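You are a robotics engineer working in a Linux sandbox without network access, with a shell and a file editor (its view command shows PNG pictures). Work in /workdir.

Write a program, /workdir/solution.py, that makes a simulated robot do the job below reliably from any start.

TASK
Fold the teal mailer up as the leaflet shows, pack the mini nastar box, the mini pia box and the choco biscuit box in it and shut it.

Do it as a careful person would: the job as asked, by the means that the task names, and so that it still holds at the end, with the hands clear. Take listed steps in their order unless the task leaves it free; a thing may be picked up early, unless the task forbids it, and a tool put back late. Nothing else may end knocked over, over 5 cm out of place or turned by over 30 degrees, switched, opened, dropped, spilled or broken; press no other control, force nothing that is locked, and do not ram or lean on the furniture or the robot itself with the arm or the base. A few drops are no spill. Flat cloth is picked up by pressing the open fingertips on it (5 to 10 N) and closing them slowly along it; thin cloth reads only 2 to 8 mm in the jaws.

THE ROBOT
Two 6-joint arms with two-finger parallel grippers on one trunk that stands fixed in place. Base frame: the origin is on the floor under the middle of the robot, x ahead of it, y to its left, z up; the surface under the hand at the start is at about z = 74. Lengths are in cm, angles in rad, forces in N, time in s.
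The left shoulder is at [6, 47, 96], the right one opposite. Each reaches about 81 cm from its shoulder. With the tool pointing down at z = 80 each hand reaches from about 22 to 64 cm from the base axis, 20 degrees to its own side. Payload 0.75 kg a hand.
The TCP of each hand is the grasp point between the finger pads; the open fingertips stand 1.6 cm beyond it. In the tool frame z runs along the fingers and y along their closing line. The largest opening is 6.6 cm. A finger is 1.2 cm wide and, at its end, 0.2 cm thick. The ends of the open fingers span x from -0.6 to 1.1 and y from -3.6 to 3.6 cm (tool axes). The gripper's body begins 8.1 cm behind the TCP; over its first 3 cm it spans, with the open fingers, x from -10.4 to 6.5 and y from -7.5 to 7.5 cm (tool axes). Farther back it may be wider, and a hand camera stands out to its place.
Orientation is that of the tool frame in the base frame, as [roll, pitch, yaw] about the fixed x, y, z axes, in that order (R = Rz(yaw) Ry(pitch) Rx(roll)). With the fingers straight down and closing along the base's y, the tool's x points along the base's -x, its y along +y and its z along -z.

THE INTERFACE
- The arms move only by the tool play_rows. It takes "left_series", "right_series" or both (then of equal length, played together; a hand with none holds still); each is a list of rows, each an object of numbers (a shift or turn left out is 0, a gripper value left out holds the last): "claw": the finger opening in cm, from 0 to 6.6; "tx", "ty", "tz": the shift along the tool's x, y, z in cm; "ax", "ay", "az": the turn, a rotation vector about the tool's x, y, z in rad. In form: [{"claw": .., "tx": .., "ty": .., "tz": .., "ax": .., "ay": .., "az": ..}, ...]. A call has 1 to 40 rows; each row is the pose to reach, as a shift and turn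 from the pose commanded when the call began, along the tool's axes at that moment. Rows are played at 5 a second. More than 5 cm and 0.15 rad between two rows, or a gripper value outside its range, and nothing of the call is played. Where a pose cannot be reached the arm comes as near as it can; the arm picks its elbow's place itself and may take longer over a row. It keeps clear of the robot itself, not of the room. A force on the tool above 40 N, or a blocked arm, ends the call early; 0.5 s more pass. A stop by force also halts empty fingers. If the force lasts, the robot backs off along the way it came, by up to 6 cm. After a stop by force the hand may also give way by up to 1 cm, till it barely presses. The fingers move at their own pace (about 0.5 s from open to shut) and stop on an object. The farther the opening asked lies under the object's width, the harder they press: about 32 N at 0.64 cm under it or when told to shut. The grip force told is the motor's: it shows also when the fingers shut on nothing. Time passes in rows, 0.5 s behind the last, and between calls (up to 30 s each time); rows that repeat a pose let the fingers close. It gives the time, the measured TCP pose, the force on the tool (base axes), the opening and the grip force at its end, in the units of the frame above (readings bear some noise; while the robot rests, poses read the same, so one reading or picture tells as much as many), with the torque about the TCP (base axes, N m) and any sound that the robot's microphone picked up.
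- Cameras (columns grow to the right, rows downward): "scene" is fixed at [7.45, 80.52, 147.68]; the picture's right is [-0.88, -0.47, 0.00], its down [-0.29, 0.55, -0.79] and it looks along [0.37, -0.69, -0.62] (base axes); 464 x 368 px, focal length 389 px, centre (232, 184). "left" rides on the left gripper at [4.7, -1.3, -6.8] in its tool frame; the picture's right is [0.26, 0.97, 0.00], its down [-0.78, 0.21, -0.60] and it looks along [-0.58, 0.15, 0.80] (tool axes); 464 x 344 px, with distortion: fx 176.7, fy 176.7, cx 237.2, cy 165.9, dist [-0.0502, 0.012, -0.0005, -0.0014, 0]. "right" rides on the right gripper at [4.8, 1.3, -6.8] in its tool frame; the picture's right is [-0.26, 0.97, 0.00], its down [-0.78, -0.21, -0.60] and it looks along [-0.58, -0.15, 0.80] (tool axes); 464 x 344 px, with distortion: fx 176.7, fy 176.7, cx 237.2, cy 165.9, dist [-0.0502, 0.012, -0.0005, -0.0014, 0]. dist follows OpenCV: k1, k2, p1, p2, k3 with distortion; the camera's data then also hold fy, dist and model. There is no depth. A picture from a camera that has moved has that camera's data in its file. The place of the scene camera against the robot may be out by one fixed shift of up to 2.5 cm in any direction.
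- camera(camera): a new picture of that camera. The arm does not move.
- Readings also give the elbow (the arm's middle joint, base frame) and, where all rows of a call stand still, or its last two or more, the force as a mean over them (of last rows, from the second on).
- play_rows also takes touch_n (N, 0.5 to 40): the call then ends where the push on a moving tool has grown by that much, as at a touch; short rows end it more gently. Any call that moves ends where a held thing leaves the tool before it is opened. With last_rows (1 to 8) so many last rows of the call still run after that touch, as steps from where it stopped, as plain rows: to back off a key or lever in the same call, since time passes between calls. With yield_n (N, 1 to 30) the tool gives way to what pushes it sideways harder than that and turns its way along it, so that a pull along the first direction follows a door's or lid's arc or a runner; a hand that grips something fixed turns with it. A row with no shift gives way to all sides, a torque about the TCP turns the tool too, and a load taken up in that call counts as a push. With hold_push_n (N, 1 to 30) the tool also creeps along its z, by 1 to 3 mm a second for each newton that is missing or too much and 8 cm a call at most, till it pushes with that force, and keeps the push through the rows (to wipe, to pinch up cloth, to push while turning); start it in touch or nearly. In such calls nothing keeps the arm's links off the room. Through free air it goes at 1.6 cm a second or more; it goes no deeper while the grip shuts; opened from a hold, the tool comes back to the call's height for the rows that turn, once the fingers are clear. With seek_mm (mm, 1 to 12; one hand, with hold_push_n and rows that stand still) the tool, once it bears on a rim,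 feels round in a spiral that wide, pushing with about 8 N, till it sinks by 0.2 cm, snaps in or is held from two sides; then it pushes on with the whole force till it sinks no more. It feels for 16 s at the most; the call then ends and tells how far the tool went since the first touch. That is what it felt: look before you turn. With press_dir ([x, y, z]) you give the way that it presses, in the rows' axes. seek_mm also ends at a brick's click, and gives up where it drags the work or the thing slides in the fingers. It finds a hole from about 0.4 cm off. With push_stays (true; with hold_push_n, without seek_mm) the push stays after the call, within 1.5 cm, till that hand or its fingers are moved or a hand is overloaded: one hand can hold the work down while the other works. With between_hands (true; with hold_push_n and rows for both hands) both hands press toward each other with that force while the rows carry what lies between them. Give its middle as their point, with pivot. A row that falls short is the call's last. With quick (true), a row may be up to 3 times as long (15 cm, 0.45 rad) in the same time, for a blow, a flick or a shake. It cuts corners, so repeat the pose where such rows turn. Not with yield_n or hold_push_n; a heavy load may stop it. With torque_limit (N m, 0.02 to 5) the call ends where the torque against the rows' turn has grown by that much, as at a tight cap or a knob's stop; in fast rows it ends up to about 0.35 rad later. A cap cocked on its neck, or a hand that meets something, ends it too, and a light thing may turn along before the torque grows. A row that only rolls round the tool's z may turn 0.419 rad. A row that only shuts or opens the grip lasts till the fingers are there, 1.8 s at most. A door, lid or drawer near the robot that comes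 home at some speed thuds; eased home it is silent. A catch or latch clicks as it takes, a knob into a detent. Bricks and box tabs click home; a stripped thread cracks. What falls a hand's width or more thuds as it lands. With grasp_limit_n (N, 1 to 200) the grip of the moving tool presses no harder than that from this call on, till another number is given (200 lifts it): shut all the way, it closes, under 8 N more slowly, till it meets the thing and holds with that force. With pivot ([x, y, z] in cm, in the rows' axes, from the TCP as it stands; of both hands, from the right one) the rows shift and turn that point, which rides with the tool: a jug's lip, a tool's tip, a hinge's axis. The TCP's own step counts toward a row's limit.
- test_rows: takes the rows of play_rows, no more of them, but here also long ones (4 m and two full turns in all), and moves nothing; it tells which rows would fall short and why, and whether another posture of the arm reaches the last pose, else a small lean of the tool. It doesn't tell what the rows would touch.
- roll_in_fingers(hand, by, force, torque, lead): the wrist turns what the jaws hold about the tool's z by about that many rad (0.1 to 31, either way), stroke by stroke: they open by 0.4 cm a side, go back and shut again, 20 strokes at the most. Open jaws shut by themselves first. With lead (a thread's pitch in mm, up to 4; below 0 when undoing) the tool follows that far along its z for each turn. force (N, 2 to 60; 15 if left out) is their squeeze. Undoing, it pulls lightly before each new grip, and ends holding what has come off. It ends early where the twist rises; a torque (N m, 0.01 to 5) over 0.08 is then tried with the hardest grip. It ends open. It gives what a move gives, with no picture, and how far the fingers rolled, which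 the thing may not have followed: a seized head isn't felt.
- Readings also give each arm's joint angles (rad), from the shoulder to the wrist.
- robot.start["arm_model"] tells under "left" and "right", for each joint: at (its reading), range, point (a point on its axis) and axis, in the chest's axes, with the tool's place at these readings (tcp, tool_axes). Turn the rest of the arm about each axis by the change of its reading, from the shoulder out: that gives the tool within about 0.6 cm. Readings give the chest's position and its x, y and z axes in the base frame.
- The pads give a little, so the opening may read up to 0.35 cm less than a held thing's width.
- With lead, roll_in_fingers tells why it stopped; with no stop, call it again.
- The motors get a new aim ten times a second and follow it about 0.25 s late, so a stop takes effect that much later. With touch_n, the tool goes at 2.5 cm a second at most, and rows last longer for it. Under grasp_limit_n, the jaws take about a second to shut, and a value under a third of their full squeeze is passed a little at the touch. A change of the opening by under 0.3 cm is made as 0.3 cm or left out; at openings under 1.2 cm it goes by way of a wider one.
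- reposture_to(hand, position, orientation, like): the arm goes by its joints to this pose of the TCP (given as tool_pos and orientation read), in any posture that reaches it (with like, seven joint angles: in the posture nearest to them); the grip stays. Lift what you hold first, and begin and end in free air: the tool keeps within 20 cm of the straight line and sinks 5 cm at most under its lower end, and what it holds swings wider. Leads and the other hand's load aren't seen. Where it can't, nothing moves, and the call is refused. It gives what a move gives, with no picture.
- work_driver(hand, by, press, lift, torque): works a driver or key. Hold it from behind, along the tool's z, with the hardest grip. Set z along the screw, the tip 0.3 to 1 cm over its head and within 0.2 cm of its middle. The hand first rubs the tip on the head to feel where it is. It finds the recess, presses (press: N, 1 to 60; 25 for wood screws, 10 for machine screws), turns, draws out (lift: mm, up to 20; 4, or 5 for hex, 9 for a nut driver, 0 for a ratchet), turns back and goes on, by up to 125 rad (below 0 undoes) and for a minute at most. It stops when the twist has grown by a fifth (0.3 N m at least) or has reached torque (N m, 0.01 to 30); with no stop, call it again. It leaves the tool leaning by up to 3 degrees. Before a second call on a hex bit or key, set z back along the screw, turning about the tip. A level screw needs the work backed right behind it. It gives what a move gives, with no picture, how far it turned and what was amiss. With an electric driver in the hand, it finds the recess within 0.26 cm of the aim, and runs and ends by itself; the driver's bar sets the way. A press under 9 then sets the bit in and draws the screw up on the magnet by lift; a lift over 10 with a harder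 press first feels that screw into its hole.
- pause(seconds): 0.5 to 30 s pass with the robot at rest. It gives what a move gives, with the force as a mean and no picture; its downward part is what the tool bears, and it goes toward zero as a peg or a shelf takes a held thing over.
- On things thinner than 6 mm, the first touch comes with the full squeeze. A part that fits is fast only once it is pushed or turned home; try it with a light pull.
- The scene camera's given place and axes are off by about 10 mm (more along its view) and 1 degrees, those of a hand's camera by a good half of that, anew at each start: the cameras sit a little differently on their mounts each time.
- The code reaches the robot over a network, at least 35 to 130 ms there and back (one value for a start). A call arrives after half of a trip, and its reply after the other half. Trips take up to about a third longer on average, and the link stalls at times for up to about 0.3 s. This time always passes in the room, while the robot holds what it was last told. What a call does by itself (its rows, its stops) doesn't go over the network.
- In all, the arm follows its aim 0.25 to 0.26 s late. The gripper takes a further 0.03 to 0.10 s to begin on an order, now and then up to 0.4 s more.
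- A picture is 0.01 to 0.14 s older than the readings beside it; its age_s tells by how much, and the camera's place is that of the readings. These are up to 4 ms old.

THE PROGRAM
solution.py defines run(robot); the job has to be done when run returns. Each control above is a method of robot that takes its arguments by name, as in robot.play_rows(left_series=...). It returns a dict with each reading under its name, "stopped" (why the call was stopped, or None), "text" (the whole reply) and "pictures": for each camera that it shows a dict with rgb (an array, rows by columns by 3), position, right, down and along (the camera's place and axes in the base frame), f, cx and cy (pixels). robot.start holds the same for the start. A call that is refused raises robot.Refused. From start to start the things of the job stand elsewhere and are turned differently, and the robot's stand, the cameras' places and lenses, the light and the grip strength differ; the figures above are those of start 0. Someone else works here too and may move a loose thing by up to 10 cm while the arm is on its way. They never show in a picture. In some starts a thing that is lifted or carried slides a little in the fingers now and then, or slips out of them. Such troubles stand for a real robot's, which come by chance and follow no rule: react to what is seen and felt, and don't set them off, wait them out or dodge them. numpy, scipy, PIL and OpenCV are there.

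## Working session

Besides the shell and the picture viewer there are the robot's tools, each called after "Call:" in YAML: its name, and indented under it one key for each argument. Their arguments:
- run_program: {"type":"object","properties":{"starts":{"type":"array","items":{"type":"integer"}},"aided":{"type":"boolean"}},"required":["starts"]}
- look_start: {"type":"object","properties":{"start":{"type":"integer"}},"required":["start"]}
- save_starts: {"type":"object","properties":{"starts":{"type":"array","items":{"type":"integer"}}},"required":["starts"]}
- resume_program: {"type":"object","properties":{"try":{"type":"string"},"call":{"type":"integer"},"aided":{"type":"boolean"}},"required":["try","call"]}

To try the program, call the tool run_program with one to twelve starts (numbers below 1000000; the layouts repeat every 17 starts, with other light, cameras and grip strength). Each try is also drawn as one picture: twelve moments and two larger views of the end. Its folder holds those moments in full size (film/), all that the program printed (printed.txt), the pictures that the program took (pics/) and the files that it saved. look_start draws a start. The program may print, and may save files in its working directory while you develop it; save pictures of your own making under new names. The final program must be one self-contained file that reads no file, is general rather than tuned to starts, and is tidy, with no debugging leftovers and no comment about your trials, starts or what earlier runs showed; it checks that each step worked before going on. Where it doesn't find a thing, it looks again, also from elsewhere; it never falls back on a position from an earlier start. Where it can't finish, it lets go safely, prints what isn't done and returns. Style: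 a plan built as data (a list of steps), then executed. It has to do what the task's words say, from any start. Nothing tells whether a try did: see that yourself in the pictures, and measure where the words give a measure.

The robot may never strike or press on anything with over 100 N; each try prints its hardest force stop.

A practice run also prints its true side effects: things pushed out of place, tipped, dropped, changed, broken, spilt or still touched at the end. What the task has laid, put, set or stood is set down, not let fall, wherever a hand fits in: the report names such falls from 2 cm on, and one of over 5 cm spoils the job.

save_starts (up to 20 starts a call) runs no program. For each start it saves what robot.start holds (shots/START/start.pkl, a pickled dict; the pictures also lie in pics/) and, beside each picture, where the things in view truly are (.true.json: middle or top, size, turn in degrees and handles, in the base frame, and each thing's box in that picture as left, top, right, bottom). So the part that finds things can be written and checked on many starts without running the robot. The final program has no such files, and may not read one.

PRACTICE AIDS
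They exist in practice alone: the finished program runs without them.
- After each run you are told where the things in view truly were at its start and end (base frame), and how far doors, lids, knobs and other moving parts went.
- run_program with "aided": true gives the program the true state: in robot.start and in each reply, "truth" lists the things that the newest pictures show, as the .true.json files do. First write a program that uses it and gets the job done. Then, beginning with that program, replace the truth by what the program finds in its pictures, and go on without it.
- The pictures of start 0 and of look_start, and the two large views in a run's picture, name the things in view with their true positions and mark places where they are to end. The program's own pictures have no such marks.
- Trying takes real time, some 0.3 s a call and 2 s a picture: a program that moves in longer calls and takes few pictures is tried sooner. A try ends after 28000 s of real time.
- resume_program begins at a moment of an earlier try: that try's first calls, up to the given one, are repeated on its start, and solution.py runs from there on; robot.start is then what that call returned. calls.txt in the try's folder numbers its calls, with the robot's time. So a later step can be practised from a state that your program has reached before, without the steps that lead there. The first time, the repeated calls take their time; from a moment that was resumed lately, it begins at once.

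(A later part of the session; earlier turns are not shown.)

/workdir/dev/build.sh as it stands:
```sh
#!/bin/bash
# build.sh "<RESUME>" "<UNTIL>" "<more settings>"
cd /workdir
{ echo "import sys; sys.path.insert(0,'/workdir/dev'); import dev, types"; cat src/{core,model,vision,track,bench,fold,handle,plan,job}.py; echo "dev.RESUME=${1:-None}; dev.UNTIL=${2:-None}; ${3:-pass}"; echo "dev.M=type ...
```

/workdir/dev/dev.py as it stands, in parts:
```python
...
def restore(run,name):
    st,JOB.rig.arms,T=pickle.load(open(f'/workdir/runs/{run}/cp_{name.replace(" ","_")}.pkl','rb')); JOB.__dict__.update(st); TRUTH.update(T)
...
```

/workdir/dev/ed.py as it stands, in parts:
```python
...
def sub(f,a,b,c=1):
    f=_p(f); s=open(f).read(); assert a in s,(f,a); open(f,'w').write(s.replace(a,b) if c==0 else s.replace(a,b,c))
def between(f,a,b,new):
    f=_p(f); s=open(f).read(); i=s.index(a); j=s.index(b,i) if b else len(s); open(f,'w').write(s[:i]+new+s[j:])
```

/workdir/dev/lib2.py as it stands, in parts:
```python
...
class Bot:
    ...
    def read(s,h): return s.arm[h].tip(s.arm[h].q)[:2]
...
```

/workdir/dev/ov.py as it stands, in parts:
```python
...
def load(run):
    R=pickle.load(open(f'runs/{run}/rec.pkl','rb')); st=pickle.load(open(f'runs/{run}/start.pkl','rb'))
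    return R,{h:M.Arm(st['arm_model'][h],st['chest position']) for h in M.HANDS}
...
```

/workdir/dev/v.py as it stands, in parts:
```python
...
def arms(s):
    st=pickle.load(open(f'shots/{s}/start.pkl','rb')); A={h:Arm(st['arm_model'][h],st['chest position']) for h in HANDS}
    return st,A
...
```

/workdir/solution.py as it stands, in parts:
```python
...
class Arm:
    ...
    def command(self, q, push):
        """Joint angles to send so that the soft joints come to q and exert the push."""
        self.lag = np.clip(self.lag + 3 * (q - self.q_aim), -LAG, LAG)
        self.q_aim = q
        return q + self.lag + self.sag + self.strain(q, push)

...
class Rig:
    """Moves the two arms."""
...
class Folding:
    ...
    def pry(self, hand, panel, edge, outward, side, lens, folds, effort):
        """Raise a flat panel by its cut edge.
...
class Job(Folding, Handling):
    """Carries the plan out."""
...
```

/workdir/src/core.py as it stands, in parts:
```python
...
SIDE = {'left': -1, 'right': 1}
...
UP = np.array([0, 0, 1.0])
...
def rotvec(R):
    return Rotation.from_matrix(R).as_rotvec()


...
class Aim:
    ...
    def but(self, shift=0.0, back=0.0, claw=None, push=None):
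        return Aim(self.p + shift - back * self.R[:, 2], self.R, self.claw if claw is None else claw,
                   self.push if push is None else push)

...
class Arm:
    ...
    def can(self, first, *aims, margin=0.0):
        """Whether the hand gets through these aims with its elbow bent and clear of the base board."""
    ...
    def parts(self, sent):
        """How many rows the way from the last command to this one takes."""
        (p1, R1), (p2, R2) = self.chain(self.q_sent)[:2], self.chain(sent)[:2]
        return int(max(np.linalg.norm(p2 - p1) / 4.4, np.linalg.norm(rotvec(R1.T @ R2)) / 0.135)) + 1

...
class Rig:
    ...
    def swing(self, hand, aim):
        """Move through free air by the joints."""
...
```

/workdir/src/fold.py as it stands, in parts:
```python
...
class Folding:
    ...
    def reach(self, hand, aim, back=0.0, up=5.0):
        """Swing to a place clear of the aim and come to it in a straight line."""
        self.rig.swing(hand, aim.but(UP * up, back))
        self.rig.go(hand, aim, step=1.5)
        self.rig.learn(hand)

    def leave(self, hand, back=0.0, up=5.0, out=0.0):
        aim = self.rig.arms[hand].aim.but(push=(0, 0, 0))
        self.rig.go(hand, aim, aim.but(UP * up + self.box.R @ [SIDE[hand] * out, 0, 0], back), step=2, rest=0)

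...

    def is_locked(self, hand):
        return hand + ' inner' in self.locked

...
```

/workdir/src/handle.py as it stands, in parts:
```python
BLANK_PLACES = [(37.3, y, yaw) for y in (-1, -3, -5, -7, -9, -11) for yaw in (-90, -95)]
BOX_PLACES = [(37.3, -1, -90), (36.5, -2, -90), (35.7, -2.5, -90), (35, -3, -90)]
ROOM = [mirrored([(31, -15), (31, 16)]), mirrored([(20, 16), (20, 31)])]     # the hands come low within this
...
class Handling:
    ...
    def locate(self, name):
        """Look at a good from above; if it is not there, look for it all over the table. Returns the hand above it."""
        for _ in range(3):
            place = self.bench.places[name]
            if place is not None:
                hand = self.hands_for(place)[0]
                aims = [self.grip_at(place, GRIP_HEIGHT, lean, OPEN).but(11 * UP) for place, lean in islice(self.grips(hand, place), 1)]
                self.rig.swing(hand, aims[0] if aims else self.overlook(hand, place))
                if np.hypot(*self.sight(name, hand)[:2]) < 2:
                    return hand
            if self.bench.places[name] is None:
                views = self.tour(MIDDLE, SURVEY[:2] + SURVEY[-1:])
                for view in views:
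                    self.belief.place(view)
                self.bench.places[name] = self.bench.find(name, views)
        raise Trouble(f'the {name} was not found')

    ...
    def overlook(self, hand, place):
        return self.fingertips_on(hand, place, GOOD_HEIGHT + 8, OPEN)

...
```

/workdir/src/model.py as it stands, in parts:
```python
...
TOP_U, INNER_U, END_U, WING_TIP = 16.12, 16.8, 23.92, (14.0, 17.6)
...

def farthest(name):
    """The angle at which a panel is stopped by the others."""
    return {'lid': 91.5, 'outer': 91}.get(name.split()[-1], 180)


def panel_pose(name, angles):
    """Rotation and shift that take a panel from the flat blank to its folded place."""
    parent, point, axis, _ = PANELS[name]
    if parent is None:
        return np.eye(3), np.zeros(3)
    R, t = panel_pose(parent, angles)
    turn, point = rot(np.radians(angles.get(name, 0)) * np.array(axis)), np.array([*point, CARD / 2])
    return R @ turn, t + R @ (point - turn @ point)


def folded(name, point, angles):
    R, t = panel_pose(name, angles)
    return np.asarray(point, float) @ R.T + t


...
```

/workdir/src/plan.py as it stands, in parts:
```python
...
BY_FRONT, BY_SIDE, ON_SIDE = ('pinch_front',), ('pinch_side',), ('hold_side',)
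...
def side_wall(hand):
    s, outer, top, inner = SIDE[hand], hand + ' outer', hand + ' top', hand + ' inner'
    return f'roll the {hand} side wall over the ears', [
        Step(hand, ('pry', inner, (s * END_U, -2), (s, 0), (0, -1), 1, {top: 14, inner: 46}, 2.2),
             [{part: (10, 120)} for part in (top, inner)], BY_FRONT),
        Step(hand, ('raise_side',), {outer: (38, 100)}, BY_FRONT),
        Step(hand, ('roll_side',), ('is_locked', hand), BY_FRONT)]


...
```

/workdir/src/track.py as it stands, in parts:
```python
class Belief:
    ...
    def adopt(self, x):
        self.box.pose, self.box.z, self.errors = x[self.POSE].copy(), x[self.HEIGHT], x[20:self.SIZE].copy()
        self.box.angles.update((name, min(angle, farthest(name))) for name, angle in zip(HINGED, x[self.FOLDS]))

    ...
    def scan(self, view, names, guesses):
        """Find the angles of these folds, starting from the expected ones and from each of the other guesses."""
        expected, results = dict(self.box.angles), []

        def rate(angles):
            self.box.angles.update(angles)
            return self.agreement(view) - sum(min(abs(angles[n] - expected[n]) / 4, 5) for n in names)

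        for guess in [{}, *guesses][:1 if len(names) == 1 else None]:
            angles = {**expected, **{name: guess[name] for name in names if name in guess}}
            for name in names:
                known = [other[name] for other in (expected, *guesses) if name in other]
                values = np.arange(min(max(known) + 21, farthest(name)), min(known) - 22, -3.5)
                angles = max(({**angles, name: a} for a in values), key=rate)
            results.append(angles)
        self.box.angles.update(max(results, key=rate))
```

```bash
cd /workdir; sed -n 283,316p runs/058_start44/log.txt | sed 's/  */ /g; s/\[ /[/g' | cut -c1-260; cat dev/ov.py | head -40; ls runs/058_start44 runs/058_start44/pics | head -20
```

```text
- left pry left inner (-23.92, -2) (-1, 0) (0, -1) 1 {'left top': 14, 'left inner': 46} 2.2 
704 l [-21.8 -3.1 6.6] e 0.23 0.17 0.10 F -3 -6 2 w 6.59 
706 l [-21.8 -3.1 1.6] e 0.24 -0.08 -0.04 F 1 1 3 w 6.59 
708 l [-20.8 -3.1 0.4] e 0.28 -0.02 0.06 F -11 -6 4 w 6.59 
710 l [-16.9 -1.8 6.1] e -3.40 -0.88 -4.92 F -4 7 -4 w 6.59 
 ["left hand out of reach, approached as far as the arm can: row 7 (row 7: the arm can't take that pose from this posture; short by 0.7 cm and 0.035 rad)"]
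 RECOVER a hand fell short
711 l [-20.3 -2.6 1.2] e -0.00 0.01 0.00 F -3 8 -4 w 6.59 
713 l [-21.1 -5.0 7.7] e 1.72 -0.97 0.58 F 4 5 -4 w 6.59 
715 l [-21.1 -5.0 14.2] e 1.43 -1.28 0.42 F -1 -0 -5 w 6.59 
718 l [-21.0 -3.0 15.0] e 1.59 -1.11 0.65 F -1 -5 2 w 6.59 
720 r [3.4 -5.0 5.1] e 0.65 -0.13 -0.98 F 1 1 -2 w 3.0 
722 r [6.8 -4.9 11.1] e 0.04 -0.09 0.01 F -5 3 -4 w 3.0 
723 r [6.8 -4.9 14.2] e -0.00 -0.04 0.04 F 0 -0 -5 w 3.0 
728 r [21.0 -3.0 15.0] e -0.11 0.16 0.47 F -3 5 -3 w 6.59 
 see 0.83 411 front=89 back=88 lid=-37 lfe=95 lbe=94 lt=-21 li=23 rfe=93 rbe=92 [37.6 -1.5 -94.6] [0.1 0.6 0.8] !lt=0 !li=0 !rfe=86
- left raise_side 
734 r [3.5 -5.0 11.1] e 0.26 0.13 -0.35 F 6 -3 2 w 4.01 
736 r [3.5 -5.0 5.1] e 0.20 0.13 -0.29 F 1 0 4 w 4.01 
737 r [3.5 -5.0 5.1] e 0.13 0.15 -0.28 F -1 3 1 w 0.17 
739 r [3.5 -5.0 5.1] e 0.09 0.12 -0.21 F -1 -0 14 w 0.19 
 see 0.83 412 front=89 back=88 lid=-37 lfe=96 lbe=94 lt=-21 li=22 rfe=93 rbe=92 [37.8 -1.5 -94.8] [0.1 0.6 1. ] !rfe=86
741 l [-24.5 -2.5 8.5] e 1.00 -0.28 0.36 F 0 1 3 w 5.0 
742 l [-24.5 -2.5 3.5] e 0.69 -0.23 -0.04 F -1 -4 4 w 5.0 
745 l [-20.7 -2.5 3.8] e 0.20 -0.06 -0.01 F -1 -2 -6 w 1.48 
747 l [-20.7 -2.5 3.8] e 0.22 -0.09 0.02 F -1 -1 -5 w 0.0 
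753 l [-7.5 -2.5 13.3] e 0.01 0.70 0.71 F -11 -8 -1 w 0.0 
762 l [-15.0 -2.5 11.7] e -0.17 0.54 0.38 F 5 7 -3 w 0.0 
763 l [-15.0 -2.5 11.7] e -0.15 0.44 0.44 F 6 7 -2 w 3.5 
764 l [-16.0 -2.5 15.5] e -0.20 0.44 0.17 F -0 -0 -6 w 3.5 
767 l [-21.0 -3.0 15.0] e -0.27 -0.07 -0.01 F 2 7 -3 w 6.59 
 see 0.86 393 front=88 back=87 lid=-37 lfe=97 lbe=95 lt=-20 li=22 rfe=93 rbe=92 [37.8 -1.5 -94.9] [0.1 0.6 0.8] !li=0 !rfe=86
- left raise_side 1
769 l [-24.5 -2.5 8.5] e 0.22 -0.05 -0.01 F -0 -0 2 w 5.0 
"""ov.py RUN clock [cam] : picture after that clock with believed (red) and true (yellow) outlines"""
import sys,pickle,runpy,numpy as np,cv2,os
os.chdir('/workdir'); sys.path[:0]=['/workdir','/workdir/dev']; import dev
g=runpy.run_path('/workdir/solution.py'); M=dev.M
M.Arm.calibrate=lambda s,o:0
def load(run):
    R=pickle.load(open(f'runs/{run}/rec.pkl','rb')); st=pickle.load(open(f'runs/{run}/start.pkl','rb'))
    return R,{h:M.Arm(st['arm_model'][h],st['chest position']) for h in M.HANDS}
def view(x,arms,key='after'):
    h=x['cam'] if x['cam'] in M.HANDS else None
    for k,a in arms.items(): a.q=x['q'][k]
    v=M.View(x['pic'],h,arms.get(h)); b=M.Mailer(0,0,0); B=M.Belief(arms,b); s,P=x.get(key) or x['before']; B.adopt(s); B.P=P.copy(); B.place(v); return v,B
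def draw(v,box,col,im,k):
    sh=M.Shape(box)
    for R,t,o in zip(sh.R,sh.t,M.BLANK): cv2.polylines(im,[np.int32(16*k*(v.project(np.array(o)@R[:,:2].T+t)+.5-.5/k).clip(-2e3,2e3))],True,col,1,cv2.LINE_AA,4)
if __name__=='__main__':
    ims=[]
    for a in sys.argv[1:]:
        run,t,*cam=a.split(':'); R,arms=load(run); x=[x for x in R if x['clock']>=float(t) and (not cam or x['cam'][0]==cam[0])][0]; v,B=view(x,arms); k=2
        im=cv2.resize(x['pic']['rgb'][...,::-1].copy(),None,fx=k,fy=k,interpolation=cv2.INTER_CUBIC); c=np.int32(k*v.project(B.box.world([0,5,6]))).clip(190,[im.shape[1]-190,im.shape[0]-190]); raw=im.copy(); draw(v,B.box,(0,0,255),im,k)
        ims+=[i[c[1]-190:c[1]+190,c[0]-190:c[0]+190] for i in ((raw,im) if len(sys.argv)<3 else (im,))]; print(x['clock'],x['cam'],x['tag'])
    cv2.imwrite('m.png',np.hstack(ims))
runs/058_start44:
calls.txt
cp_bring_the_box_within_easy_reach.pkl
cp_end.pkl
cp_find_the_things.pkl
cp_fold_the_left_back_ear_in.pkl
cp_fold_the_left_front_ear_in.pkl
cp_fold_the_right_back_ear_in.pkl
cp_fold_the_right_front_ear_in.pkl
cp_keep_the_room_free.pkl
cp_lay_the_blank_square_and_measure_it.pkl
cp_make_room.pkl
cp_raise_the_front_wall.pkl
cp_roll_the_left_side_wall_over_the_ears.pkl
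cp_stand_the_back_wall_up.pkl
cp_stand_the_front_wall_up.pkl
film
film.png
log.txt
pics
```

```bash
cd /workdir; cat dev/dev.py | head -150; cat dev/dr.sh dev/dry.py | head -90
```

```text
"""dev hooks: logging, truth, clearance, checkpoints"""
import pickle,sys,os,numpy as np,cv2
sys.path.insert(0,'/workdir/dev'); import shape
from scipy.spatial import cKDTree
np.set_printoptions(precision=2,suppress=True,linewidth=200)
DEC=0; M=None; JOB=None; DRY=False; LOGF=None; TRUTH={}; REC=[]; SNAP=[]; QUIET=False; IGNORE=()
LEAF=None; STEP=''
def leafgap(C,L):
    x,y,a=L; u=np.array([np.cos(np.radians(a)),np.sin(np.radians(a))]); v=np.array([-u[1],u[0]]); P=C[:,:2]-[x,y]; U,V,Z=P@u,P@v+9.65,C[:,2]-74
    d=np.c_[np.abs(U)-21,(.505*Z-V)*.893,Z-26.5]; return np.where((d>0).any(1),np.linalg.norm(np.maximum(d,0),axis=1),d.max(1)).min()
def log(*a):
    global LOGF,STEP
    if a[0]=='-': STEP=' '.join(map(str,a[1:4]))
    if LOGF is None: LOGF=open('log.txt','w')
    print(*a,file=LOGF,flush=True)
def start(robot):
    TRUTH.update({t['name']:t for t in robot.start.get('truth',[])})
    if 'arm_model' in robot.start: pickle.dump(robot.start,open('start.pkl','wb')); return robot.start
    r=dict(robot.pause(seconds=.5)); r['arm_model']=pickle.load(open('/workdir/shots/5/start.pkl','rb'))['arm_model']; return r
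def before(rig):
    if DRY: rig.robot.dry(rig)
def loc(p): return JOB.box.local(p) if getattr(JOB,'box',None) else p
def moved(rig,h):
    a=rig.arms[h]; r=rig.reply; R=JOB.box.R if getattr(JOB,'box',None) else np.eye(3)
    f=lambda v:' '.join('%.1f'%x for x in v)
    if not QUIET or r['stopped']: log(f"{r['clock']:.0f} {h[0]} [{f(loc(a.aim.p))}] e",' '.join('%.2f'%x for x in (a.tip(a.q)[0]-a.aim.p)@R),'F',' '.join('%.0f'%x for x in np.array(r.get(h+'_mean force',r[h+'_force']))@R),'w',a.width,'STOP '+str(r['stopped'])[:90] if r['stopped'] else '')
    extra=[l[:260] for l in r['text'].split('\n') if l.strip() and not l.startswith(('left_','right_','chest','clock','left joints','right joints','stops so'))]
    if extra: log('   ',extra)
def panel_points(box):
    out={}
    for n,(_,_,_,o) in M.PANELS.items():
        if n not in _PP:
            o=np.array(o,np.float32); lo,hi=o.min(0),o.max(0)
            G=np.stack(np.meshgrid(np.arange(lo[0],hi[0]+.01,.4),np.arange(lo[1],hi[1]+.01,.4)),-1).reshape(-1,2)
            G=G[[cv2.pointPolygonTest(o,(float(x),float(y)),False)>=0 for x,y in G]]; _PP[n]=np.c_[G,np.full(len(G),.15)]
        out[n]=box.world(M.folded(n,_PP[n],box.angles))
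    return out
_PP={}; CLOUD=[]
NF=2*len(shape.FING)
def check(rig,h,track):
    if not DRY and not os.environ.get('CHECK'): return
    o=rig.arms[M.OTHER[h]]; CO=shape.armcloud(o,o.q_aim,o.aim.claw); a=rig.arms[h]; box=getattr(JOB,'box',None); worst={}
    PP=panel_points(box) if box else {}
    for k in sorted({*range(0,len(track),2),len(track)-1}):
        q,aim=track[k]; C=shape.armcloud(a,q,aim.claw); ang=getattr(aim,'angles',None)
        if box and getattr(JOB,'bench',None): CLOUD.append((STEP,h,sys._getframe(3).f_code.co_name,box.local(C[::2])))
        if ang: 
            keep=dict(box.angles); box.angles.update(ang); PP=panel_points(box); box.angles=keep
        g={'hands':shape.gap(CO,C)-1,'stand':shape.standgap(C)-.5,'table':C[NF:,2].min()-74,'j5':q[4]*3,'j3':q[2]*2,'j6':(3.05-abs(q[5]))*20}
        if LEAF is not None: g['leaf']=leafgap(C,LEAF)-1.5
        T=cKDTree(C[NF:]); Fi=cKDTree(C[:NF][np.tile(shape.FING[:,2]<-3,2)]); TO=cKDTree(CO[np.r_[np.tile(shape.FING[:,2]<-2,2),np.ones(len(CO)-NF,bool)]])
        for n,P in PP.items():
            g['body-'+n]=T.query(P,distance_upper_bound=3)[0].min(); g['fing-'+n]=Fi.query(P,distance_upper_bound=3)[0].min()+.6
            if ang: g['other-'+n]=TO.query(P,distance_upper_bound=3)[0].min()+(.4 if n!='front' else 1)
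        for n,v in g.items():
            if v<worst.get(n,(float(os.environ.get('TH',.55)),))[0]: worst[n]=(v,k)
    if worst: log('   CLOSE',h[0],loc(track[-1][1].p).round(1),len(track),' '.join(f'{n}:{v:.1f}@{k}' for n,(v,k) in worst.items()))
def snap(tag=''):
    if not DRY or not os.environ.get('SNAP'): return
    b=JOB.box; items=[(M.folded(n,np.c_[np.array(o),np.full(len(o),.15)],b.angles),(0,150,150),True) for n,(_,_,_,o) in M.PANELS.items()]
    for h,c in (('left',(200,0,0)),('right',(0,0,200))):
        a=JOB.rig.arms[h]; items.append((b.local(shape.armcloud(a,a.q_aim,a.aim.claw)),c,False))
    cv2.imwrite(f'/tmp/dry/{tag}.png',shape.views(items)[...,::-1])
NAMES={'front':'front wall','back':'back wall','lid':'lid','flap':'tuck flap'}
for _h in ('left','right'):
    NAMES.update({f'{_h} {a}':f'{_h} {b}' for a,b in (('front ear','front ear'),('back ear','back ear'),('wing','lid wing'),('outer','outer wall'),('top','wall top'),('inner','inner wall'))})
def true_angles(tr): return {n:tr['teal mailer '+t]['now'] for n,t in NAMES.items() if 'teal mailer '+t in tr}
def true_pose(tr):
    if 'teal mailer' not in tr: return None
    t=tr['teal mailer']; p=np.array([*t['centre'][:2],t['yaw']],float); A=[np.array([0,0.])];B=[p[:2]]; ang=true_angles(TRUTH)
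    for n,v in NAMES.items():
        if 'teal mailer '+v in tr and (n.endswith('outer') or n in('front','back') or (n.endswith(('top','inner')) and abs(ang.get(n.split()[0]+' outer',9))<1)): A.append(M.PANELS[n][1]);B.append(tr['teal mailer '+v]['pivot'][:2])
    A=np.array(A)@[1,1j];B=np.array(B)@[1,1j]; a=A-A.mean(); z=(B-B.mean())@a.conj()+150*np.exp(1j*np.radians(p[2])); z/=abs(z); c=B.mean()-z*A.mean()
    return np.array([c.real,c.imag,np.degrees(np.angle(z))])
def short(n): return ''.join(w[0] for w in n.split()) if ' ' in n else n
def seen(cam,reply,tag='',show=False):
    global LAST
    LAST=tr={t['name']:t for t in reply.get('truth',[])}; TRUTH.update(tr); rig=JOB.rig
    REC.append(dict(cam=cam,pic=reply['pictures'][cam],q={h:a.q for h,a in rig.arms.items()},w={h:a.width for h,a in rig.arms.items()},truth=tr,tag=tag or sys._getframe(2).f_code.co_name,before=(JOB.belief.state,JOB.belief.P.copy()) if getattr(JOB,'belief',None) else None,earlier=sys._getframe(2).f_locals.get('earlier'),locked=set(getattr(JOB,'locked',())),clock=rig.reply['clock'],box=(JOB.box.pose.copy(),dict(JOB.box.angles)) if getattr(JOB,'box',None) else None))
    if tr and show:
        t=tr.get('teal mailer')
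        log('  peek',cam[0],tag,' '.join(f'{short(n)}={v:.{DEC}f}' for n,v in sorted(true_angles(tr).items()) if abs(v)>.9),true_pose(tr).round(1) if t else '','tilt %d'%t['tilt'] if t and t['tilt'] else '')
    return tr
def peek(cam,tag):
    snap(f'{JOB.rig.reply["clock"]:04.0f}_{tag}')
    if PEEK and not DRY: seen(cam,JOB.robot.camera(camera=cam),tag,True)
def report(job,used=None):
    if DRY: return
    if used is not None: log('   used',''.join('01'[bool(u)] for u in used),job.box.pose,round(job.box.z,2))
    REC[-1]['after']=(job.belief.state,job.belief.P.copy())
    if not LAST: return
    ta=true_angles(LAST); p=true_pose(LAST); g=job.belief.debug; bad={n:v for n,v in ta.items() if abs(v-job.box.angles[n])>3.5 and n not in job.locked}
    log('  see %.2f'%g.get('share',0),g.get('n'),' '.join(f'{short(n)}={v:.0f}' for n,v in job.box.angles.items() if abs(v)>2.5 and n not in job.locked),job.box.pose.round(1),'' if p is None else (job.box.pose-p).round(1),*[f'!{short(n)}={v:.0f}' for n,v in bad.items()])
    if FIX: job.box.angles.update({n:v for n,v in bad.items() if abs(v-job.box.angles[n])>6})
def good(job,name,place):
    t=LAST.get(name); log('   good',name[:9],place,'fill %.2f'%getattr(job.bench,'fill',0),*([t['centre'],t['yaw'],t['tilt']] if t else []))
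PRY=False; RESUME=UNTIL=None; STOP=False; PEEK=False; FIX=False; LAST={}
def skip(job,task):
    global RESUME,STOP
    if STOP: return True
    if RESUME:
        if task!=RESUME[1]: return True
        restore(RESUME[0],RESUME[2] if len(RESUME)>2 else task); RESUME=None
        if DRY: job.robot.dry(job.rig)
    checkpoint(task); STOP=task==UNTIL
def finish(job): checkpoint('end'); save()
def checkpoint(name):
    st={k:v for k,v in JOB.__dict__.items() if k not in('rig','robot')}
    class Pk(pickle.Pickler):
        def reducer_override(s,o): return (_cls,(o.__name__,)) if isinstance(o,type) and getattr(M,o.__name__,None) is o and o.__name__ in('Arm','Aim','Mailer','Belief','Bench') else NotImplemented
    with open(f'cp_{name.replace(" ","_")}.pkl','wb') as f: Pk(f).dump((st,JOB.rig.arms,TRUTH))
    log('==',name,'at',JOB.rig.reply['clock'])
def _cls(n): return getattr(M,n)
def restore(run,name):
    st,JOB.rig.arms,T=pickle.load(open(f'/workdir/runs/{run}/cp_{name.replace(" ","_")}.pkl','rb')); JOB.__dict__.update(st); TRUTH.update(T)
def save(): pickle.dump(REC,open('rec.pkl','wb'))

def dry_lock(job):
    for side in ('left','right'):
        if job.box.angles[side+' outer']>78 and job.box.angles[side+' top']+job.box.angles[side+' inner']>158:
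            parts={f'{side} {part}': 90 for part in ('outer','top','inner','front ear','back ear')}; job.box.angles.update(parts); job.locked|=set(parts)
#!/bin/bash
cd /workdir; python3 dev/dry.py | grep -v -E '^   (width|good|dwell)' | awk '/^- /{h=$0;next}{if(h!=""){print h;h=""};print}' | awk '{k=$0; gsub(/[-0-9.@ ]/,"",k)} k!=p{print} {p=k}' | cut -c1-150
"""dry run: S=layout [W=x,y,yaw] python3 dev/dry.py"""
import sys,pickle,runpy,os,glob,numpy as np
os.chdir('/workdir'); sys.path[:0]=['/workdir','/workdir/dev']; import rect,dev
g=runpy.run_path('/workdir/solution.py'); S=int(os.environ.get('S',5)); M=dev.M
class Fake:
    Refused=KeyboardInterrupt
    def __init__(s):
        s.start=pickle.load(open(f'/workdir/shots/{S}/start.pkl','rb')); s.r=dict(s.start); s.r['text']=''; s.r['stopped']=None; s.T=rect.truth(S)
    def dry(s,rig):
        for h,a in rig.arms.items():
            q=np.zeros(7); q[M.JOINTS]=a.q_aim; s.r[h+'_joint angles']=q; s.r[h+'_gripper_width']=a.aim.claw
    def play_rows(s,**k):
        s.r['clock']+=.5+.2*len(k.get('left_series',k.get('right_series'))); return dict(s.r)
    def camera(s,camera): return s.start
    def pause(s,seconds): s.r['clock']+=seconds; return dict(s.r)
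def survey(self):
    V=[self.picture(c) for c in('scene','left','right')]; t=self.robot.T['teal mailer']; b=M.Mailer(*t['centre'][:2],t['yaw']); B=M.Belief(self.rig.arms,b)
    for v in V: B.absorb(v)
    for v in V: B.place(v)
    self.bench=M.Bench(V,b); self.bench.unseen=(M.MAP_Y<-58)|(M.MAP_Y>56); self.bench.fixtures=M.footprint([M.rectangle(42,19.3)],[dev.LEAF or (75,40,-90)]); b.pose=np.array([*t['centre'][:2],t['yaw']],float); b.z=74.; b.angles={n:0. for n in b.angles}
    self.box=b; self.belief=B; B.absorb=B.touch=lambda *a,**k:True
    for a in self.rig.arms.values(): a.calibrate(np.zeros(6))
    for n in M.GOODS: t=self.robot.T.get(n,dict(centre=[40,-40],yaw=0)); self.bench.places[n]=np.array([*t['centre'][:2],t['yaw']],float)
    self.bench.find=lambda n,*a,**k:self.bench.places[n]
    for h in M.HANDS: self.retire(h)
    self.tour(M.MIDDLE,M.SURVEY); self.workplaces=[np.array(eval(os.environ['W']),float)]*2 if 'W' in os.environ else self.choose_workplaces(); dev.log('workplace',*self.workplaces)
M.Job.survey=survey; M.Rig.touch_down=lambda *a,**k:0; M.Rig.learn=lambda *a:0; dev.checkpoint=lambda n:dev.log('==',n)
D='/tmp/dry'+os.environ.get('D',''); os.makedirs(D,exist_ok=True); [os.remove(f) for f in glob.glob(D+'/*.png')]; f=Fake(); dev.LEAF=pickle.load(open('dev/leaflets.pkl','rb')).get(S); os.chdir(D); dev.DRY=True; dev.QUIET=True; dev.save=lambda:0; g['run'](f)
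print(''.join(l for l in open('log.txt') if not l.startswith('==')),'dry time',f.r['clock'])
pickle.dump(dev.CLOUD,open('cloud.pkl','wb'))
```

```bash
cd /workdir; cat > /tmp/t1.py <<'E'
import sys,pickle,runpy,numpy as np,os
os.chdir('/workdir'); sys.path[:0]=['/workdir','/workdir/dev']; import dev
g=runpy.run_path('/workdir/solution.py'); M=dev.M
class J: pass
job=M.Job.__new__(M.Job); dev.JOB=job
class R: pass
job.rig=M.Rig.__new__(M.Rig)
dev.restore('058_start44','roll the left side wall over the ears')
a=job.rig.arms['left']; print('off',np.degrees(a.offsets),'low',a.low,'high',a.high, job.box.pose)
def play(tracks,**k):
    for h,t in tracks.items():
        a=job.rig.arms[h]
        for q,aim in t:
            s=a.command(q,aim.push); print(q.round(2),s.round(2),aim.p.round(1)); a.aim=aim
        print()
    return True
job.rig.play=play; job.rig.wait=lambda s:sys.exit(); job.rig.learn=lambda h:0
job.pry('left','left inner',(-23.92,-2),(-1,0),(0,-1),1,{'left top':14,'left inner':46},2.2)
E
python3 /tmp/t1.py | tail -32; grep -n -A3 "short by" runs/058_start44/calls.txt | head
```

```text
[0.66 0.52 1.91 0.24 0.61 0.25] [0.71 0.5  1.89 0.23 0.6  0.28] [36.7 19.6 74.7]
[0.66 0.51 1.91 0.23 0.63 0.26] [0.71 0.49 1.88 0.23 0.61 0.28] [36.7 19.6 75.2]
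[0.69 0.48 1.98 0.16 0.5  0.33] [0.74 0.46 1.97 0.16 0.48 0.36] [36.7 19.6 75. ]
[0.72 0.45 2.04 0.05 0.39 0.45] [0.77 0.44 2.04 0.04 0.36 0.47] [36.7 19.6 74.9]
[ 0.75  0.44  2.11 -0.16  0.28  0.66] [ 0.8   0.42  2.1  -0.17  0.25  0.69] [36.7 19.6 74.8]
[ 0.79  0.43  2.16 -0.56  0.19  1.08] [ 0.83  0.41  2.16 -0.58  0.16  1.1 ] [36.6 19.6 74.7]
[ 0.82  0.43  2.22 -1.19  0.17  1.72] [ 0.87  0.42  2.21 -1.21  0.14  1.75] [36.6 19.6 74.6]
[ 0.82  0.43  2.21 -1.15  0.17  1.77] [ 0.85  0.42  2.18 -1.17  0.14  1.79] [36.9 19.5 74.8]
[ 0.81  0.43  2.2  -1.12  0.18  1.82] [ 0.85  0.41  2.18 -1.13  0.15  1.84] [37.1 19.5 74.9]
[ 0.81  0.43  2.19 -1.08  0.18  1.86] [ 0.84  0.41  2.17 -1.1   0.15  1.89] [37.4 19.4 75. ]
[ 0.8   0.43  2.19 -1.05  0.18  1.91] [ 0.84  0.41  2.16 -1.06  0.15  1.94] [37.6 19.3 75.2]
[ 0.8   0.42  2.19 -1.    0.18  1.87] [ 0.85  0.4   2.16 -1.02  0.16  1.88] [37.6 19.3 75.5]
[ 0.81  0.41  2.18 -0.96  0.19  1.82] [ 0.85  0.39  2.16 -0.98  0.16  1.84] [37.6 19.2 75.9]
[ 0.81  0.4   2.18 -0.92  0.2   1.79] [ 0.85  0.38  2.16 -0.94  0.17  1.8 ] [37.6 19.1 76.2]
[ 0.81  0.39  2.18 -0.89  0.2   1.75] [ 0.85  0.38  2.15 -0.9   0.18  1.76] [37.7 19.  76.5]
[ 0.81  0.39  2.17 -0.85  0.21  1.72] [ 0.85  0.37  2.15 -0.87  0.19  1.73] [37.7 18.8 76.8]
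[ 0.81  0.38  2.17 -0.82  0.22  1.69] [ 0.85  0.37  2.15 -0.84  0.2   1.7 ] [37.7 18.7 77.1]
[ 0.82  0.38  2.16 -0.79  0.23  1.66] [ 0.85  0.36  2.14 -0.81  0.21  1.67] [37.7 18.5 77.3]
[ 0.82  0.37  2.15 -0.76  0.24  1.63] [ 0.85  0.36  2.13 -0.78  0.22  1.64] [37.7 18.3 77.6]
[ 0.83  0.37  2.15 -0.74  0.25  1.61] [ 0.85  0.35  2.13 -0.75  0.23  1.62] [37.7 18.1 77.8]
[ 0.83  0.36  2.14 -0.72  0.25  1.59] [ 0.85  0.35  2.12 -0.73  0.24  1.6 ] [37.7 17.9 78.1]
[ 0.83  0.36  2.13 -0.69  0.26  1.57] [ 0.85  0.35  2.11 -0.71  0.25  1.58] [37.7 17.6 78.3]
[ 0.84  0.36  2.12 -0.67  0.27  1.56] [ 0.85  0.35  2.11 -0.69  0.26  1.57] [37.8 17.4 78.6]
[ 0.84  0.36  2.12 -0.66  0.28  1.54] [ 0.86  0.34  2.1  -0.67  0.27  1.55] [37.7 17.1 78.8]
[ 0.85  0.36  2.11 -0.64  0.29  1.53] [ 0.86  0.34  2.09 -0.65  0.28  1.54] [37.7 16.8 79. ]
[ 0.86  0.35  2.1  -0.62  0.3   1.51] [ 0.87  0.34  2.08 -0.64  0.3   1.52] [37.7 16.5 79.3]
[ 0.86  0.35  2.09 -0.61  0.32  1.5 ] [ 0.87  0.34  2.07 -0.62  0.31  1.51] [37.7 16.3 79.5]
[ 0.87  0.35  2.08 -0.59  0.33  1.49] [ 0.88  0.34  2.06 -0.61  0.32  1.5 ] [37.7 16.  79.7]
[ 0.87  0.35  2.07 -0.58  0.34  1.48] [ 0.89  0.34  2.05 -0.59  0.33  1.49] [37.6 15.7 79.9]
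[ 0.87  0.35  2.07 -0.58  0.34  1.48] [ 0.89  0.34  2.05 -0.59  0.33  1.49] [37.6 15.7 79.9]
```

```bash
cd /workdir; cat > /tmp/t2.py <<'E'
import pickle,sys,glob
for d in sorted(glob.glob('/workdir/runs/05[678]_start*')):
    try: R=pickle.load(open(d+'/rec.pkl','rb'))
    except Exception as e: print(d,e); continue
    last=None; out=[]
    for x in R:
        for n,t in x['truth'].items():
            if 'leaflet' in n:
                c=(round(t['centre'][0],1),round(t['centre'][1],1),round(t['yaw']))
                if c!=last: out.append((round(x['clock']),c)); last=c
    print(d[-11:],out[:6])
E
python3 /tmp/t2.py; python3 -c "
import pickle; print(pickle.load(open('/workdir/dev/leaflets.pkl','rb')))"; grep -l "slide\|touch_down" runs/05*/log.txt | head
```

```text
056_start24 [(9, (65.7, 28.6, -93))]
056_start30 [(10, (61.1, 29.6, -81))]
056_start35 [(9, (74.3, 18.6, -97))]
056_start45 [(9, (67.7, 20.2, -88))]
057_start36 [(9, (58.0, 42.3, -92)), (999, (59.1, 41.9, -89))]
057_start37 [(9, (70.9, 40.3, -90))]
057_start38 [(9, (70.9, 20.9, -79))]
057_start39 [(9, (65.6, 43.9, -92))]
057_start40 [(10, (65.3, 39.6, -81))]
057_start42 [(10, (71.8, 29.7, -97))]
058_start34 [(10, (72.3, 35.6, -96))]
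058_start43 [(10, (76.7, 34.3, -90))]
058_start44 [(10, (71.0, 28.1, -85))]
058_start46 [(10, (68.1, 34.2, -71))]
058_start48 [(1008, (72.9, 49.5, -76))]
058_start49 []
058_start50 [(9, (71.6, 42.2, -93))]
058_start53 [(9, (58.0, 42.3, -92)), (983, (59.0, 41.8, -89))]
{9: (76.7, 34.3, -90.0), 6: (65.3, 39.6, -81.0), 3: (71.0, 40.2, -91.0), 16: (71.6, 42.2, -93.0), 13: (61.1, 29.6, -81.0), 10: (71.0, 28.1, -85.0), 12: (68.1, 34.2, -71.0), 11: (67.7, 20.2, -88.0), 2: (60.9, 44.9, -85.0), 0: (72.3, 35.6, -96.0), 8: (71.8, 29.7, -97.0), 5: (65.6, 43.9, -92.0), 7: (65.7, 28.6, -93.0), 4: (70.9, 20.9, -79.0), 1: (74.3, 18.6, -97.0)}
```

```bash
cd /workdir; python3 - <<'E'
import pickle
L=pickle.load(open('dev/leaflets.pkl','rb')); L[2]=(58.0,42.3,-92); L[14]=(72.9,49.5,-76); pickle.dump(L,open('dev/leaflets.pkl','wb'))
E
grep workplace runs/058_start53/log.txt runs/057_start36/log.txt | cut -c1-150; S=2 W=36.5,-2,-90 ./dev/dr.sh | grep -B1 -E 'leaf|workplace' | cut -c1-140; python3 - <<'E'
import pickle
R=pickle.load(open('/workdir/runs/058_start53/rec.pkl','rb'))
print([(round(x['clock']),x['cam'][0],t['centre'],t['yaw']) for x in R for n,t in x['truth'].items() if 'leaflet' in n][-6:])
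print([t for x in R for n,t in x['truth'].items() if 'leaflet' in n][0])
E
```

```text
runs/058_start53/log.txt:   workplace [ 37.3  -1.  -90. ] [ 35.  -3. -90.] {'mini nastar box': array([34.38, 37.52, 96.79]), 'mini pia box': array([ 2
runs/057_start36/log.txt:   workplace [ 37.3  -1.  -90. ] [ 35  -3 -90] {'mini nastar box': array([34.24, 37.73, 96.32]), 'mini pia box': array([ 22.6
- None survey 
workplace [ 36.5  -2.  -90. ] [ 36.5  -2.  -90. ]
--
- left crease_tab back ear 158 
   CLOSE l [-15.8   9.9   7.9] 13 leaf:-3.1@12
   CLOSE l [-5.5  3.1  2.9] 22 leaf:0.1@2 body-left outer:0.4@20
   CLOSE l [-9.2  3.7  2.5] 9 body-left outer:0.5@0
   CLOSE l [-15.1   5.    7. ] 5 leaf:0.3@4
--
- left crease_tab wing 158 
   CLOSE l [-18.3  10.4  12.2] 18 leaf:-3.7@17
   CLOSE l [-4.4  6.2 11.8] 17 leaf:-1.3@0 other-right inner:0.5@0
   CLOSE l [-4.8  6.9 11.2] 4 other-right inner:0.5@0
   CLOSE l [-15.4   7.9  14.2] 5 leaf:-0.7@4
[(148, 'r', [58.0, 42.3, 87.3], -92.0), (170, 'r', [58.0, 42.3, 87.3], -92.0), (173, 'r', [58.0, 42.3, 87.3], -92.0), (189, 'r', [58.0, 42.3, 87.3], -92.0), (983, 'l', [59.0, 41.8, 87.3], -89.0), (989, 'l', [59.0, 41.8, 87.3], -89.0)]
{'name': 'leaflet', 'centre': [58.0, 42.3, 87.3], 'size': [42.0, 19.3, 26.5], 'yaw': -92.0, 'tilt': 0, 'foot_top_z': [74.0, 100.5]}
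```

```bash
cd /workdir; for W in 35,-3,-90 35,-5,-90 35,-7,-90 35,-3,-84 35,-3,-80; do echo "## $W"; S=2 W=$W ./dev/dr.sh | grep -B1 -E 'leaf|stand|Could|In the|hands' | cut -c1-140; done 2>&1 | head -70; cat dev/feas.py
```

```text
## 35,-3,-90
- right pry front (2.2, -12.2) (0, -1) (1, 0) 1 {'front': 88} 3.8 
   CLOSE r [  3.3 -10.1   1.6] 5 stand:-0.0@4
   CLOSE r [ 2.  -1.7  7.1] 40 stand:-0.5@6 j5:0.5@6
--
- left crease_tab back ear 158 
   CLOSE l [-15.8   9.9   7.9] 13 leaf:-2.0@12
--
- left crease_tab wing 158 
   CLOSE l [-18.3  10.4  12.2] 18 leaf:-2.4@17
   CLOSE l [-4.4  6.2 11.8] 17 leaf:-0.2@0 other-right outer:0.5@0 other-right top:0.5@0 other-right inner:0.4@0
## 35,-5,-90
- right pry front (2.2, -12.2) (0, -1) (1, 0) 1 {'front': 88} 3.8 
   CLOSE r [  3.3 -10.1   1.6] 5 stand:-0.0@4
   CLOSE r [ 2.  -1.7  7.1] 40 stand:-0.5@6 j5:0.4@6
--
- left crease_tab back ear 158 
   CLOSE l [-15.8   9.9   7.9] 13 leaf:-0.2@12
--
- left crease_tab wing 158 
   CLOSE l [-18.3  10.4  12.2] 17 leaf:-2.4@16
## 35,-7,-90
- right pry front (2.2, -12.2) (0, -1) (1, 0) 1 {'front': 88} 3.8 
   CLOSE r [  3.3 -10.1   1.6] 5 stand:-0.0@4
   CLOSE r [ 2.  -1.7  7.1] 40 stand:-0.5@6 j5:0.4@6
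--
- left crease_tab wing 158 
   CLOSE l [-18.3  10.4  12.2] 17 leaf:-2.2@16
## 35,-3,-84
- right pry front (2.2, -12.2) (0, -1) (1, 0) 1 {'front': 88} 3.8 
   CLOSE r [  3.3 -10.1   1.6] 5 stand:-0.0@4
--
- left crease_tab back ear 158 
   CLOSE l [-15.8   9.9   7.9] 14 leaf:-0.4@13
--
- left crease_tab front ear 158 
   CLOSE l [-11.1  -7.9   3.5] 7 stand:0.3@6
   CLOSE l [-5.5 -3.7  3.3] 20 stand:0.4@0 j5:0.5@0
--
- left crease_tab wing 158 
   CLOSE l [-18.3  10.4  12.2] 17 leaf:0.3@16
## 35,-3,-80
- right pry front (2.2, -12.2) (0, -1) (1, 0) 1 {'front': 88} 3.8 
   CLOSE r [  3.3 -10.1   1.6] 5 stand:-0.0@4
--
- left crease_tab front ear 158 
   CLOSE l [-11.1  -7.9   3.5] 7 stand:0.3@6 j5:0.5@6
"""which steps fail (reach, joint limits, stand) with the mailer at a pose"""
import sys,pickle,runpy,os,numpy as np,itertools,time
os.chdir('/workdir'); sys.path[:0]=['/workdir','/workdir/dev']; import dev
g=runpy.run_path('/workdir/solution.py'); M=dev.M
class Fake:
    Refused=KeyboardInterrupt
    def __init__(s):
        s.start=pickle.load(open(f'/workdir/shots/0/start.pkl','rb')); s.r=dict(s.start); s.r['text']=''; s.r['stopped']=None
    def dry(s,rig):
        for h,a in rig.arms.items():
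            q=np.zeros(7); q[M.JOINTS]=a.q_aim; s.r[h+'_joint angles']=q; s.r[h+'_gripper_width']=a.aim.claw
    def play_rows(s,**k): return dict(s.r)
    def camera(s,camera): return s.start
    def pause(s,seconds): return dict(s.r)
BAD=[]; CUR=['']
def check(rig,h,track):
    a=rig.arms[h]
    for q,aim in track[::2]+track[-1:]:
        if ((aim.p+M.HULL@aim.R.T)[:,::2]<M.STAND).all(axis=1).any(): BAD.append(CUR[0]+':stand')
    q,aim=track[-1]; p,_,axes,points=a.tip(q); sent=q+np.cross(axes,p-points)@aim.push/100/M.STIFFNESS
    if (sent>a.high+.015).any() or (sent<a.low-.015).any(): BAD.append(CUR[0]+':lim'+h[0])
dev.check=check; dev.DRY=dev.QUIET=True; dev.log=lambda *a:0; dev.moved=lambda *a:0; M.Rig.learn=lambda *a:0; dev.start=lambda r:r.start
M.Job.inspect=lambda s,*a,**k:s.note_locks()
def one(pose):
    BAD.clear(); job=M.Job(Fake()); job.box=M.Mailer(*pose); job.bench=True; M.Job.workplace=property(lambda s:np.array(pose),lambda s,v:0)
    job.park('left'); job.park('right'); names=[t for t,_ in M.PLAN]; done=set()
    for task,steps in M.PLAN[names.index('raise the front wall'):]:
        for st in steps:
            if st.hand is None or str(st.move) in done and st.move[0] in('pry','crease_flap'): continue
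            done.add(str(st.move)); CUR[0]=st.hand[0]+'.'+st.move[0][:9].replace('crease_','c_')+(dev.short(st.move[1]) if len(st.move)>1 and isinstance(st.move[1],str) else '')
            try: job.change_hold(st.hold and (M.OTHER[st.hand],*st.hold))
            except M.Trouble: BAD.append(CUR[0]+':hold'); job.recover()
            try: getattr(job,st.move[0])(st.hand,*st.move[1:]); job.park(st.hand)
            except M.Trouble: BAD.append(CUR[0]); job.recover()
            job.box.angles.update(job.outcome); job.note_locks()
    return pose,list(dict.fromkeys(BAD))
if __name__=='__main__':
    import multiprocessing as mp
    with mp.Pool(2) as P:
        for pose,bad in P.imap(one,list(itertools.product(*eval(sys.argv[1])))): print(pose,' '.join(bad),flush=True)
```

```bash
cd /workdir; time python3 dev/feas.py "[(35,35.7,36.5),(-3,-5,-7),(-84,-87)]"; for W in 35.7,-5,-84 36.5,-5,-84 35.7,-5,-87 35,-5,-85; do echo "## $W"; S=2 W=$W ./dev/dr.sh | grep -B1 -E 'leaf|Could|In the|hands' | cut -c1-100; done 2>&1 | head -50
```

```text
(35, -3, -84) r.pryfront:stand
(35, -3, -87) r.pryfront:stand
(35, -5, -84) r.pryfront:stand
(35, -5, -87) r.pryfront:stand
(35, -7, -84) r.pryfront:stand
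(35, -7, -87) r.pryfront:stand
(35.7, -3, -84) r.pryfront:stand
(35.7, -3, -87) r.pryfront:stand
(35.7, -5, -84) r.pryfront:stand
(35.7, -5, -87) r.pryfront:stand
(35.7, -7, -84) r.pryfront:stand
(35.7, -7, -87) r.pryfront:stand
(36.5, -3, -84) 
(36.5, -3, -87) 
(36.5, -5, -84) 
(36.5, -5, -87) 
(36.5, -7, -84) 
(36.5, -7, -87) 
## 35.7,-5,-84
- left crease_tab back ear 158 
   CLOSE l [-15.8   9.9   7.9] 14 leaf:-0.7@13
--
- left crease_tab wing 158 
   CLOSE l [-18.3  10.4  12.2] 17 leaf:-0.4@16
## 36.5,-5,-84
- left crease_tab back ear 158 
   CLOSE l [-15.8   9.9   7.9] 13 leaf:-1.5@12
--
- left crease_tab wing 158 
   CLOSE l [-18.3  10.4  12.2] 17 leaf:-1.1@16
## 35.7,-5,-87
- left crease_tab back ear 158 
   CLOSE l [-15.8   9.9   7.9] 13 leaf:-1.0@12
--
- left crease_tab wing 158 
   CLOSE l [-18.3  10.4  12.2] 17 leaf:-1.7@16
## 35,-5,-85
- left crease_tab back ear 158 
   CLOSE l [-15.8   9.9   7.9] 14 leaf:-0.5@13
--
- left crease_tab wing 158 
   CLOSE l [-18.3  10.4  12.2] 17 leaf:-0.2@16
real	0m19.057s
user	0m37.575s
sys	0m0.077s
```

```bash
cd /workdir; cat > /tmp/e.py <<'E'
exec(open('/workdir/dev/ed.py').read())
sub('core',"""        return int(max(np.linalg.norm(p2 - p1) / 4.4, np.linalg.norm(rotvec(R1.T @ R2)) / 0.135)) + 1""",
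"""        return int(max(np.linalg.norm(p2 - p1) / 4.4, np.linalg.norm(rotvec(R1.T @ R2)) / 0.135,
                       np.abs(sent - self.q_sent).max() / 0.25)) + 1""")
between('model','def farthest(name):','def panel_pose','''def limits(name):
    """The angles between which the table and the other panels keep a panel."""
    return {'lid': (-180, 91.5), 'outer': (-2, 91), 'top': (-4, 180), 'inner': (-4, 180)}.get(name.split()[-1], (-180, 180))


''')
sub('track',"(name, min(angle, farthest(name)))","(name, np.clip(angle, *limits(name)))")
sub('track',"""                values = np.arange(min(max(known) + 21, farthest(name)), min(known) - 22, -3.5)""",
"""                values = np.arange(*np.clip([max(known) + 21, min(known) - 22], *limits(name)), -3.5)""")
sub('fold',"""    def is_locked(self, hand):""","""    def end_is_up(self, hand):
        return folded(hand + ' inner', (SIDE[hand] * END_U, 0, 0), self.box.angles)[2] > 1.4

    def is_locked(self, hand):""")
sub('plan',"""{top: 14, inner: 46}, 2.2),
             [{part: (10, 120)} for part in (top, inner)], BY_FRONT),""","""{top: 14, inner: 46}, 2.2), ('end_is_up', hand), BY_FRONT),""")
sub('handle',"(35, -3, -90)]","(35, -3, -90), (35, -3, -85)]")
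sub('handle',"""                self.rig.swing(hand, aims[0] if aims else self.overlook(hand, place))""",
"""                self.rig.swing(hand, aims[0] if aims and self.rig.arms[hand].can(aims[0]) else self.overlook(hand, place))""")
sub('fold',"def leave(self, hand, back=0.0, up=5.0, out=0.0):","def leave(self, hand, back=0.0, up=5.0):")
sub('fold',"aim.but(UP * up + self.box.R @ [SIDE[hand] * out, 0, 0], back)","aim.but(UP * up, back)")
E
cat dev/ed.py; python3 /tmp/e.py; grep -n "out=" src/*.py | cut -c1-140; grep -n farthest src/*.py dev/*.py | cut -c1-120; dev/build.sh None None pass; cat dev/drall.sh; S=16 ./dev/dr.sh | head -30
```

```text
def _p(f): return f if '.' in f else f'/workdir/src/{f}.py'
def sub(f,a,b,c=1):
    f=_p(f); s=open(f).read(); assert a in s,(f,a); open(f,'w').write(s.replace(a,b) if c==0 else s.replace(a,b,c))
def between(f,a,b,new):
    f=_p(f); s=open(f).read(); i=s.index(a); j=s.index(b,i) if b else len(s); open(f,'w').write(s[:i]+new+s[j:])
src/fold.py:257:        def on(angle, wall=90, out=0.0):
src/fold.py:267:            self.reach(hand, on(start, out=16), up=3)
src/fold.py:268:            rig.go(hand, on(start, out=1), on(start))
src/handle.py:263:        """Put aside the goods that are in the way, the farthest first."""
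#!/bin/bash
cd /workdir; export OMP_NUM_THREADS=1 OPENBLAS_NUM_THREADS=1
echo ${@:-$(seq 0 16)} | tr ' ' '\n' | xargs -P2 -I{} sh -c 'S={} D=_{} TH=0.3 python3 dev/dry.py > /tmp/dr_{}.txt 2>&1'
for s in ${@:-$(seq 0 16)}; do echo "#$s $(grep -E '^workplace' /tmp/dr_$s.txt | tr -s ' ') carries $(grep -c carry /tmp/dr_$s.txt) drags $(grep -c 'None drag' /tmp/dr_$s.txt) $(grep -E 'TROUBLE|Error|dry time' /tmp/dr_$s.txt| tr '\n' ' ' | cut -c1-120)"; grep CLOSE /tmp/dr_$s.txt | grep -v 'inner:0' | cut -c1-110; done
The mailer is folded, packed and shut.
- None survey 
workplace [ 37.3  -1.  -90. ] [ 37.3  -1.  -90. ]
- None clear_away 
   carry right [ 60.6 -21.9  98. ] -6 (array([ 58., -28.,  90.]), 0.95) 0
   carry left [38.8 32.4 78. ] 0 (array([38., 34.,  0.]), 0.95) 0
- None drag 
   drag {'left': (-13, 0, 0.55), 'right': (20, 0, 0.55)} 11 [ 37.3  -1.  -90. ]
- right crease_tab back ear 158 
   CLOSE r [5.5 3.1 2.9] 22 body-right outer:0.4@20
- left crease_tab back ear 158 
   CLOSE l [-5.5  3.1  2.9] 22 body-left outer:0.4@20
- left roll_side 
   CLOSE l [-8.5 -0.4  1.8] 6 body-left inner:0.1@0
   CLOSE l [-8.5 -0.4  0.8] 6 body-lid:0.3@4 body-left wing:0.3@4 body-left inner:0.1@2
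   CLOSE l [-8.5 -0.4  1.8] 4 body-left inner:0.1@2
   CLOSE l [-8.5 -0.4  0.8] 9 body-lid:0.3@6 body-left wing:0.3@6 body-left inner:0.1@0
   CLOSE l [-8.5 -0.4  1.8] 4 body-left inner:0.1@2
   CLOSE l [-8.5 -0.4  0.8] 12 body-left wing:0.3@10 body-left inner:0.1@0 body-lid:0.3@10
   CLOSE l [-8.5 -0.4  1.8] 4 body-left inner:0.1@2
- right roll_side 
   CLOSE r [ 8.5 -0.4  1.8] 6 body-right inner:0.0@0
   CLOSE r [ 8.5 -0.4  1.3] 8 body-right inner:0.0@2 body-right wing:0.5@4
   CLOSE r [ 8.5 -0.4  0.8] 6 body-lid:0.4@4 body-right wing:0.3@4 body-right inner:0.2@2
   CLOSE r [ 8.5 -0.4  1.8] 4 body-right inner:0.1@2
   CLOSE r [ 8.5 -0.4  1.3] 11 body-right inner:0.0@4 body-right wing:0.5@6
   CLOSE r [ 8.5 -0.4  0.8] 9 body-right wing:0.3@6 body-right inner:0.1@2 body-lid:0.4@6
   CLOSE r [ 8.5 -0.4  1.8] 4 body-right inner:0.1@2
   CLOSE r [ 8.5 -0.4  1.3] 14 body-right inner:0.0@6 body-right wing:0.5@10
   CLOSE r [ 8.5 -0.4  0.8] 12 body-right wing:0.3@10 body-right inner:0.1@4 body-lid:0.4@10
```

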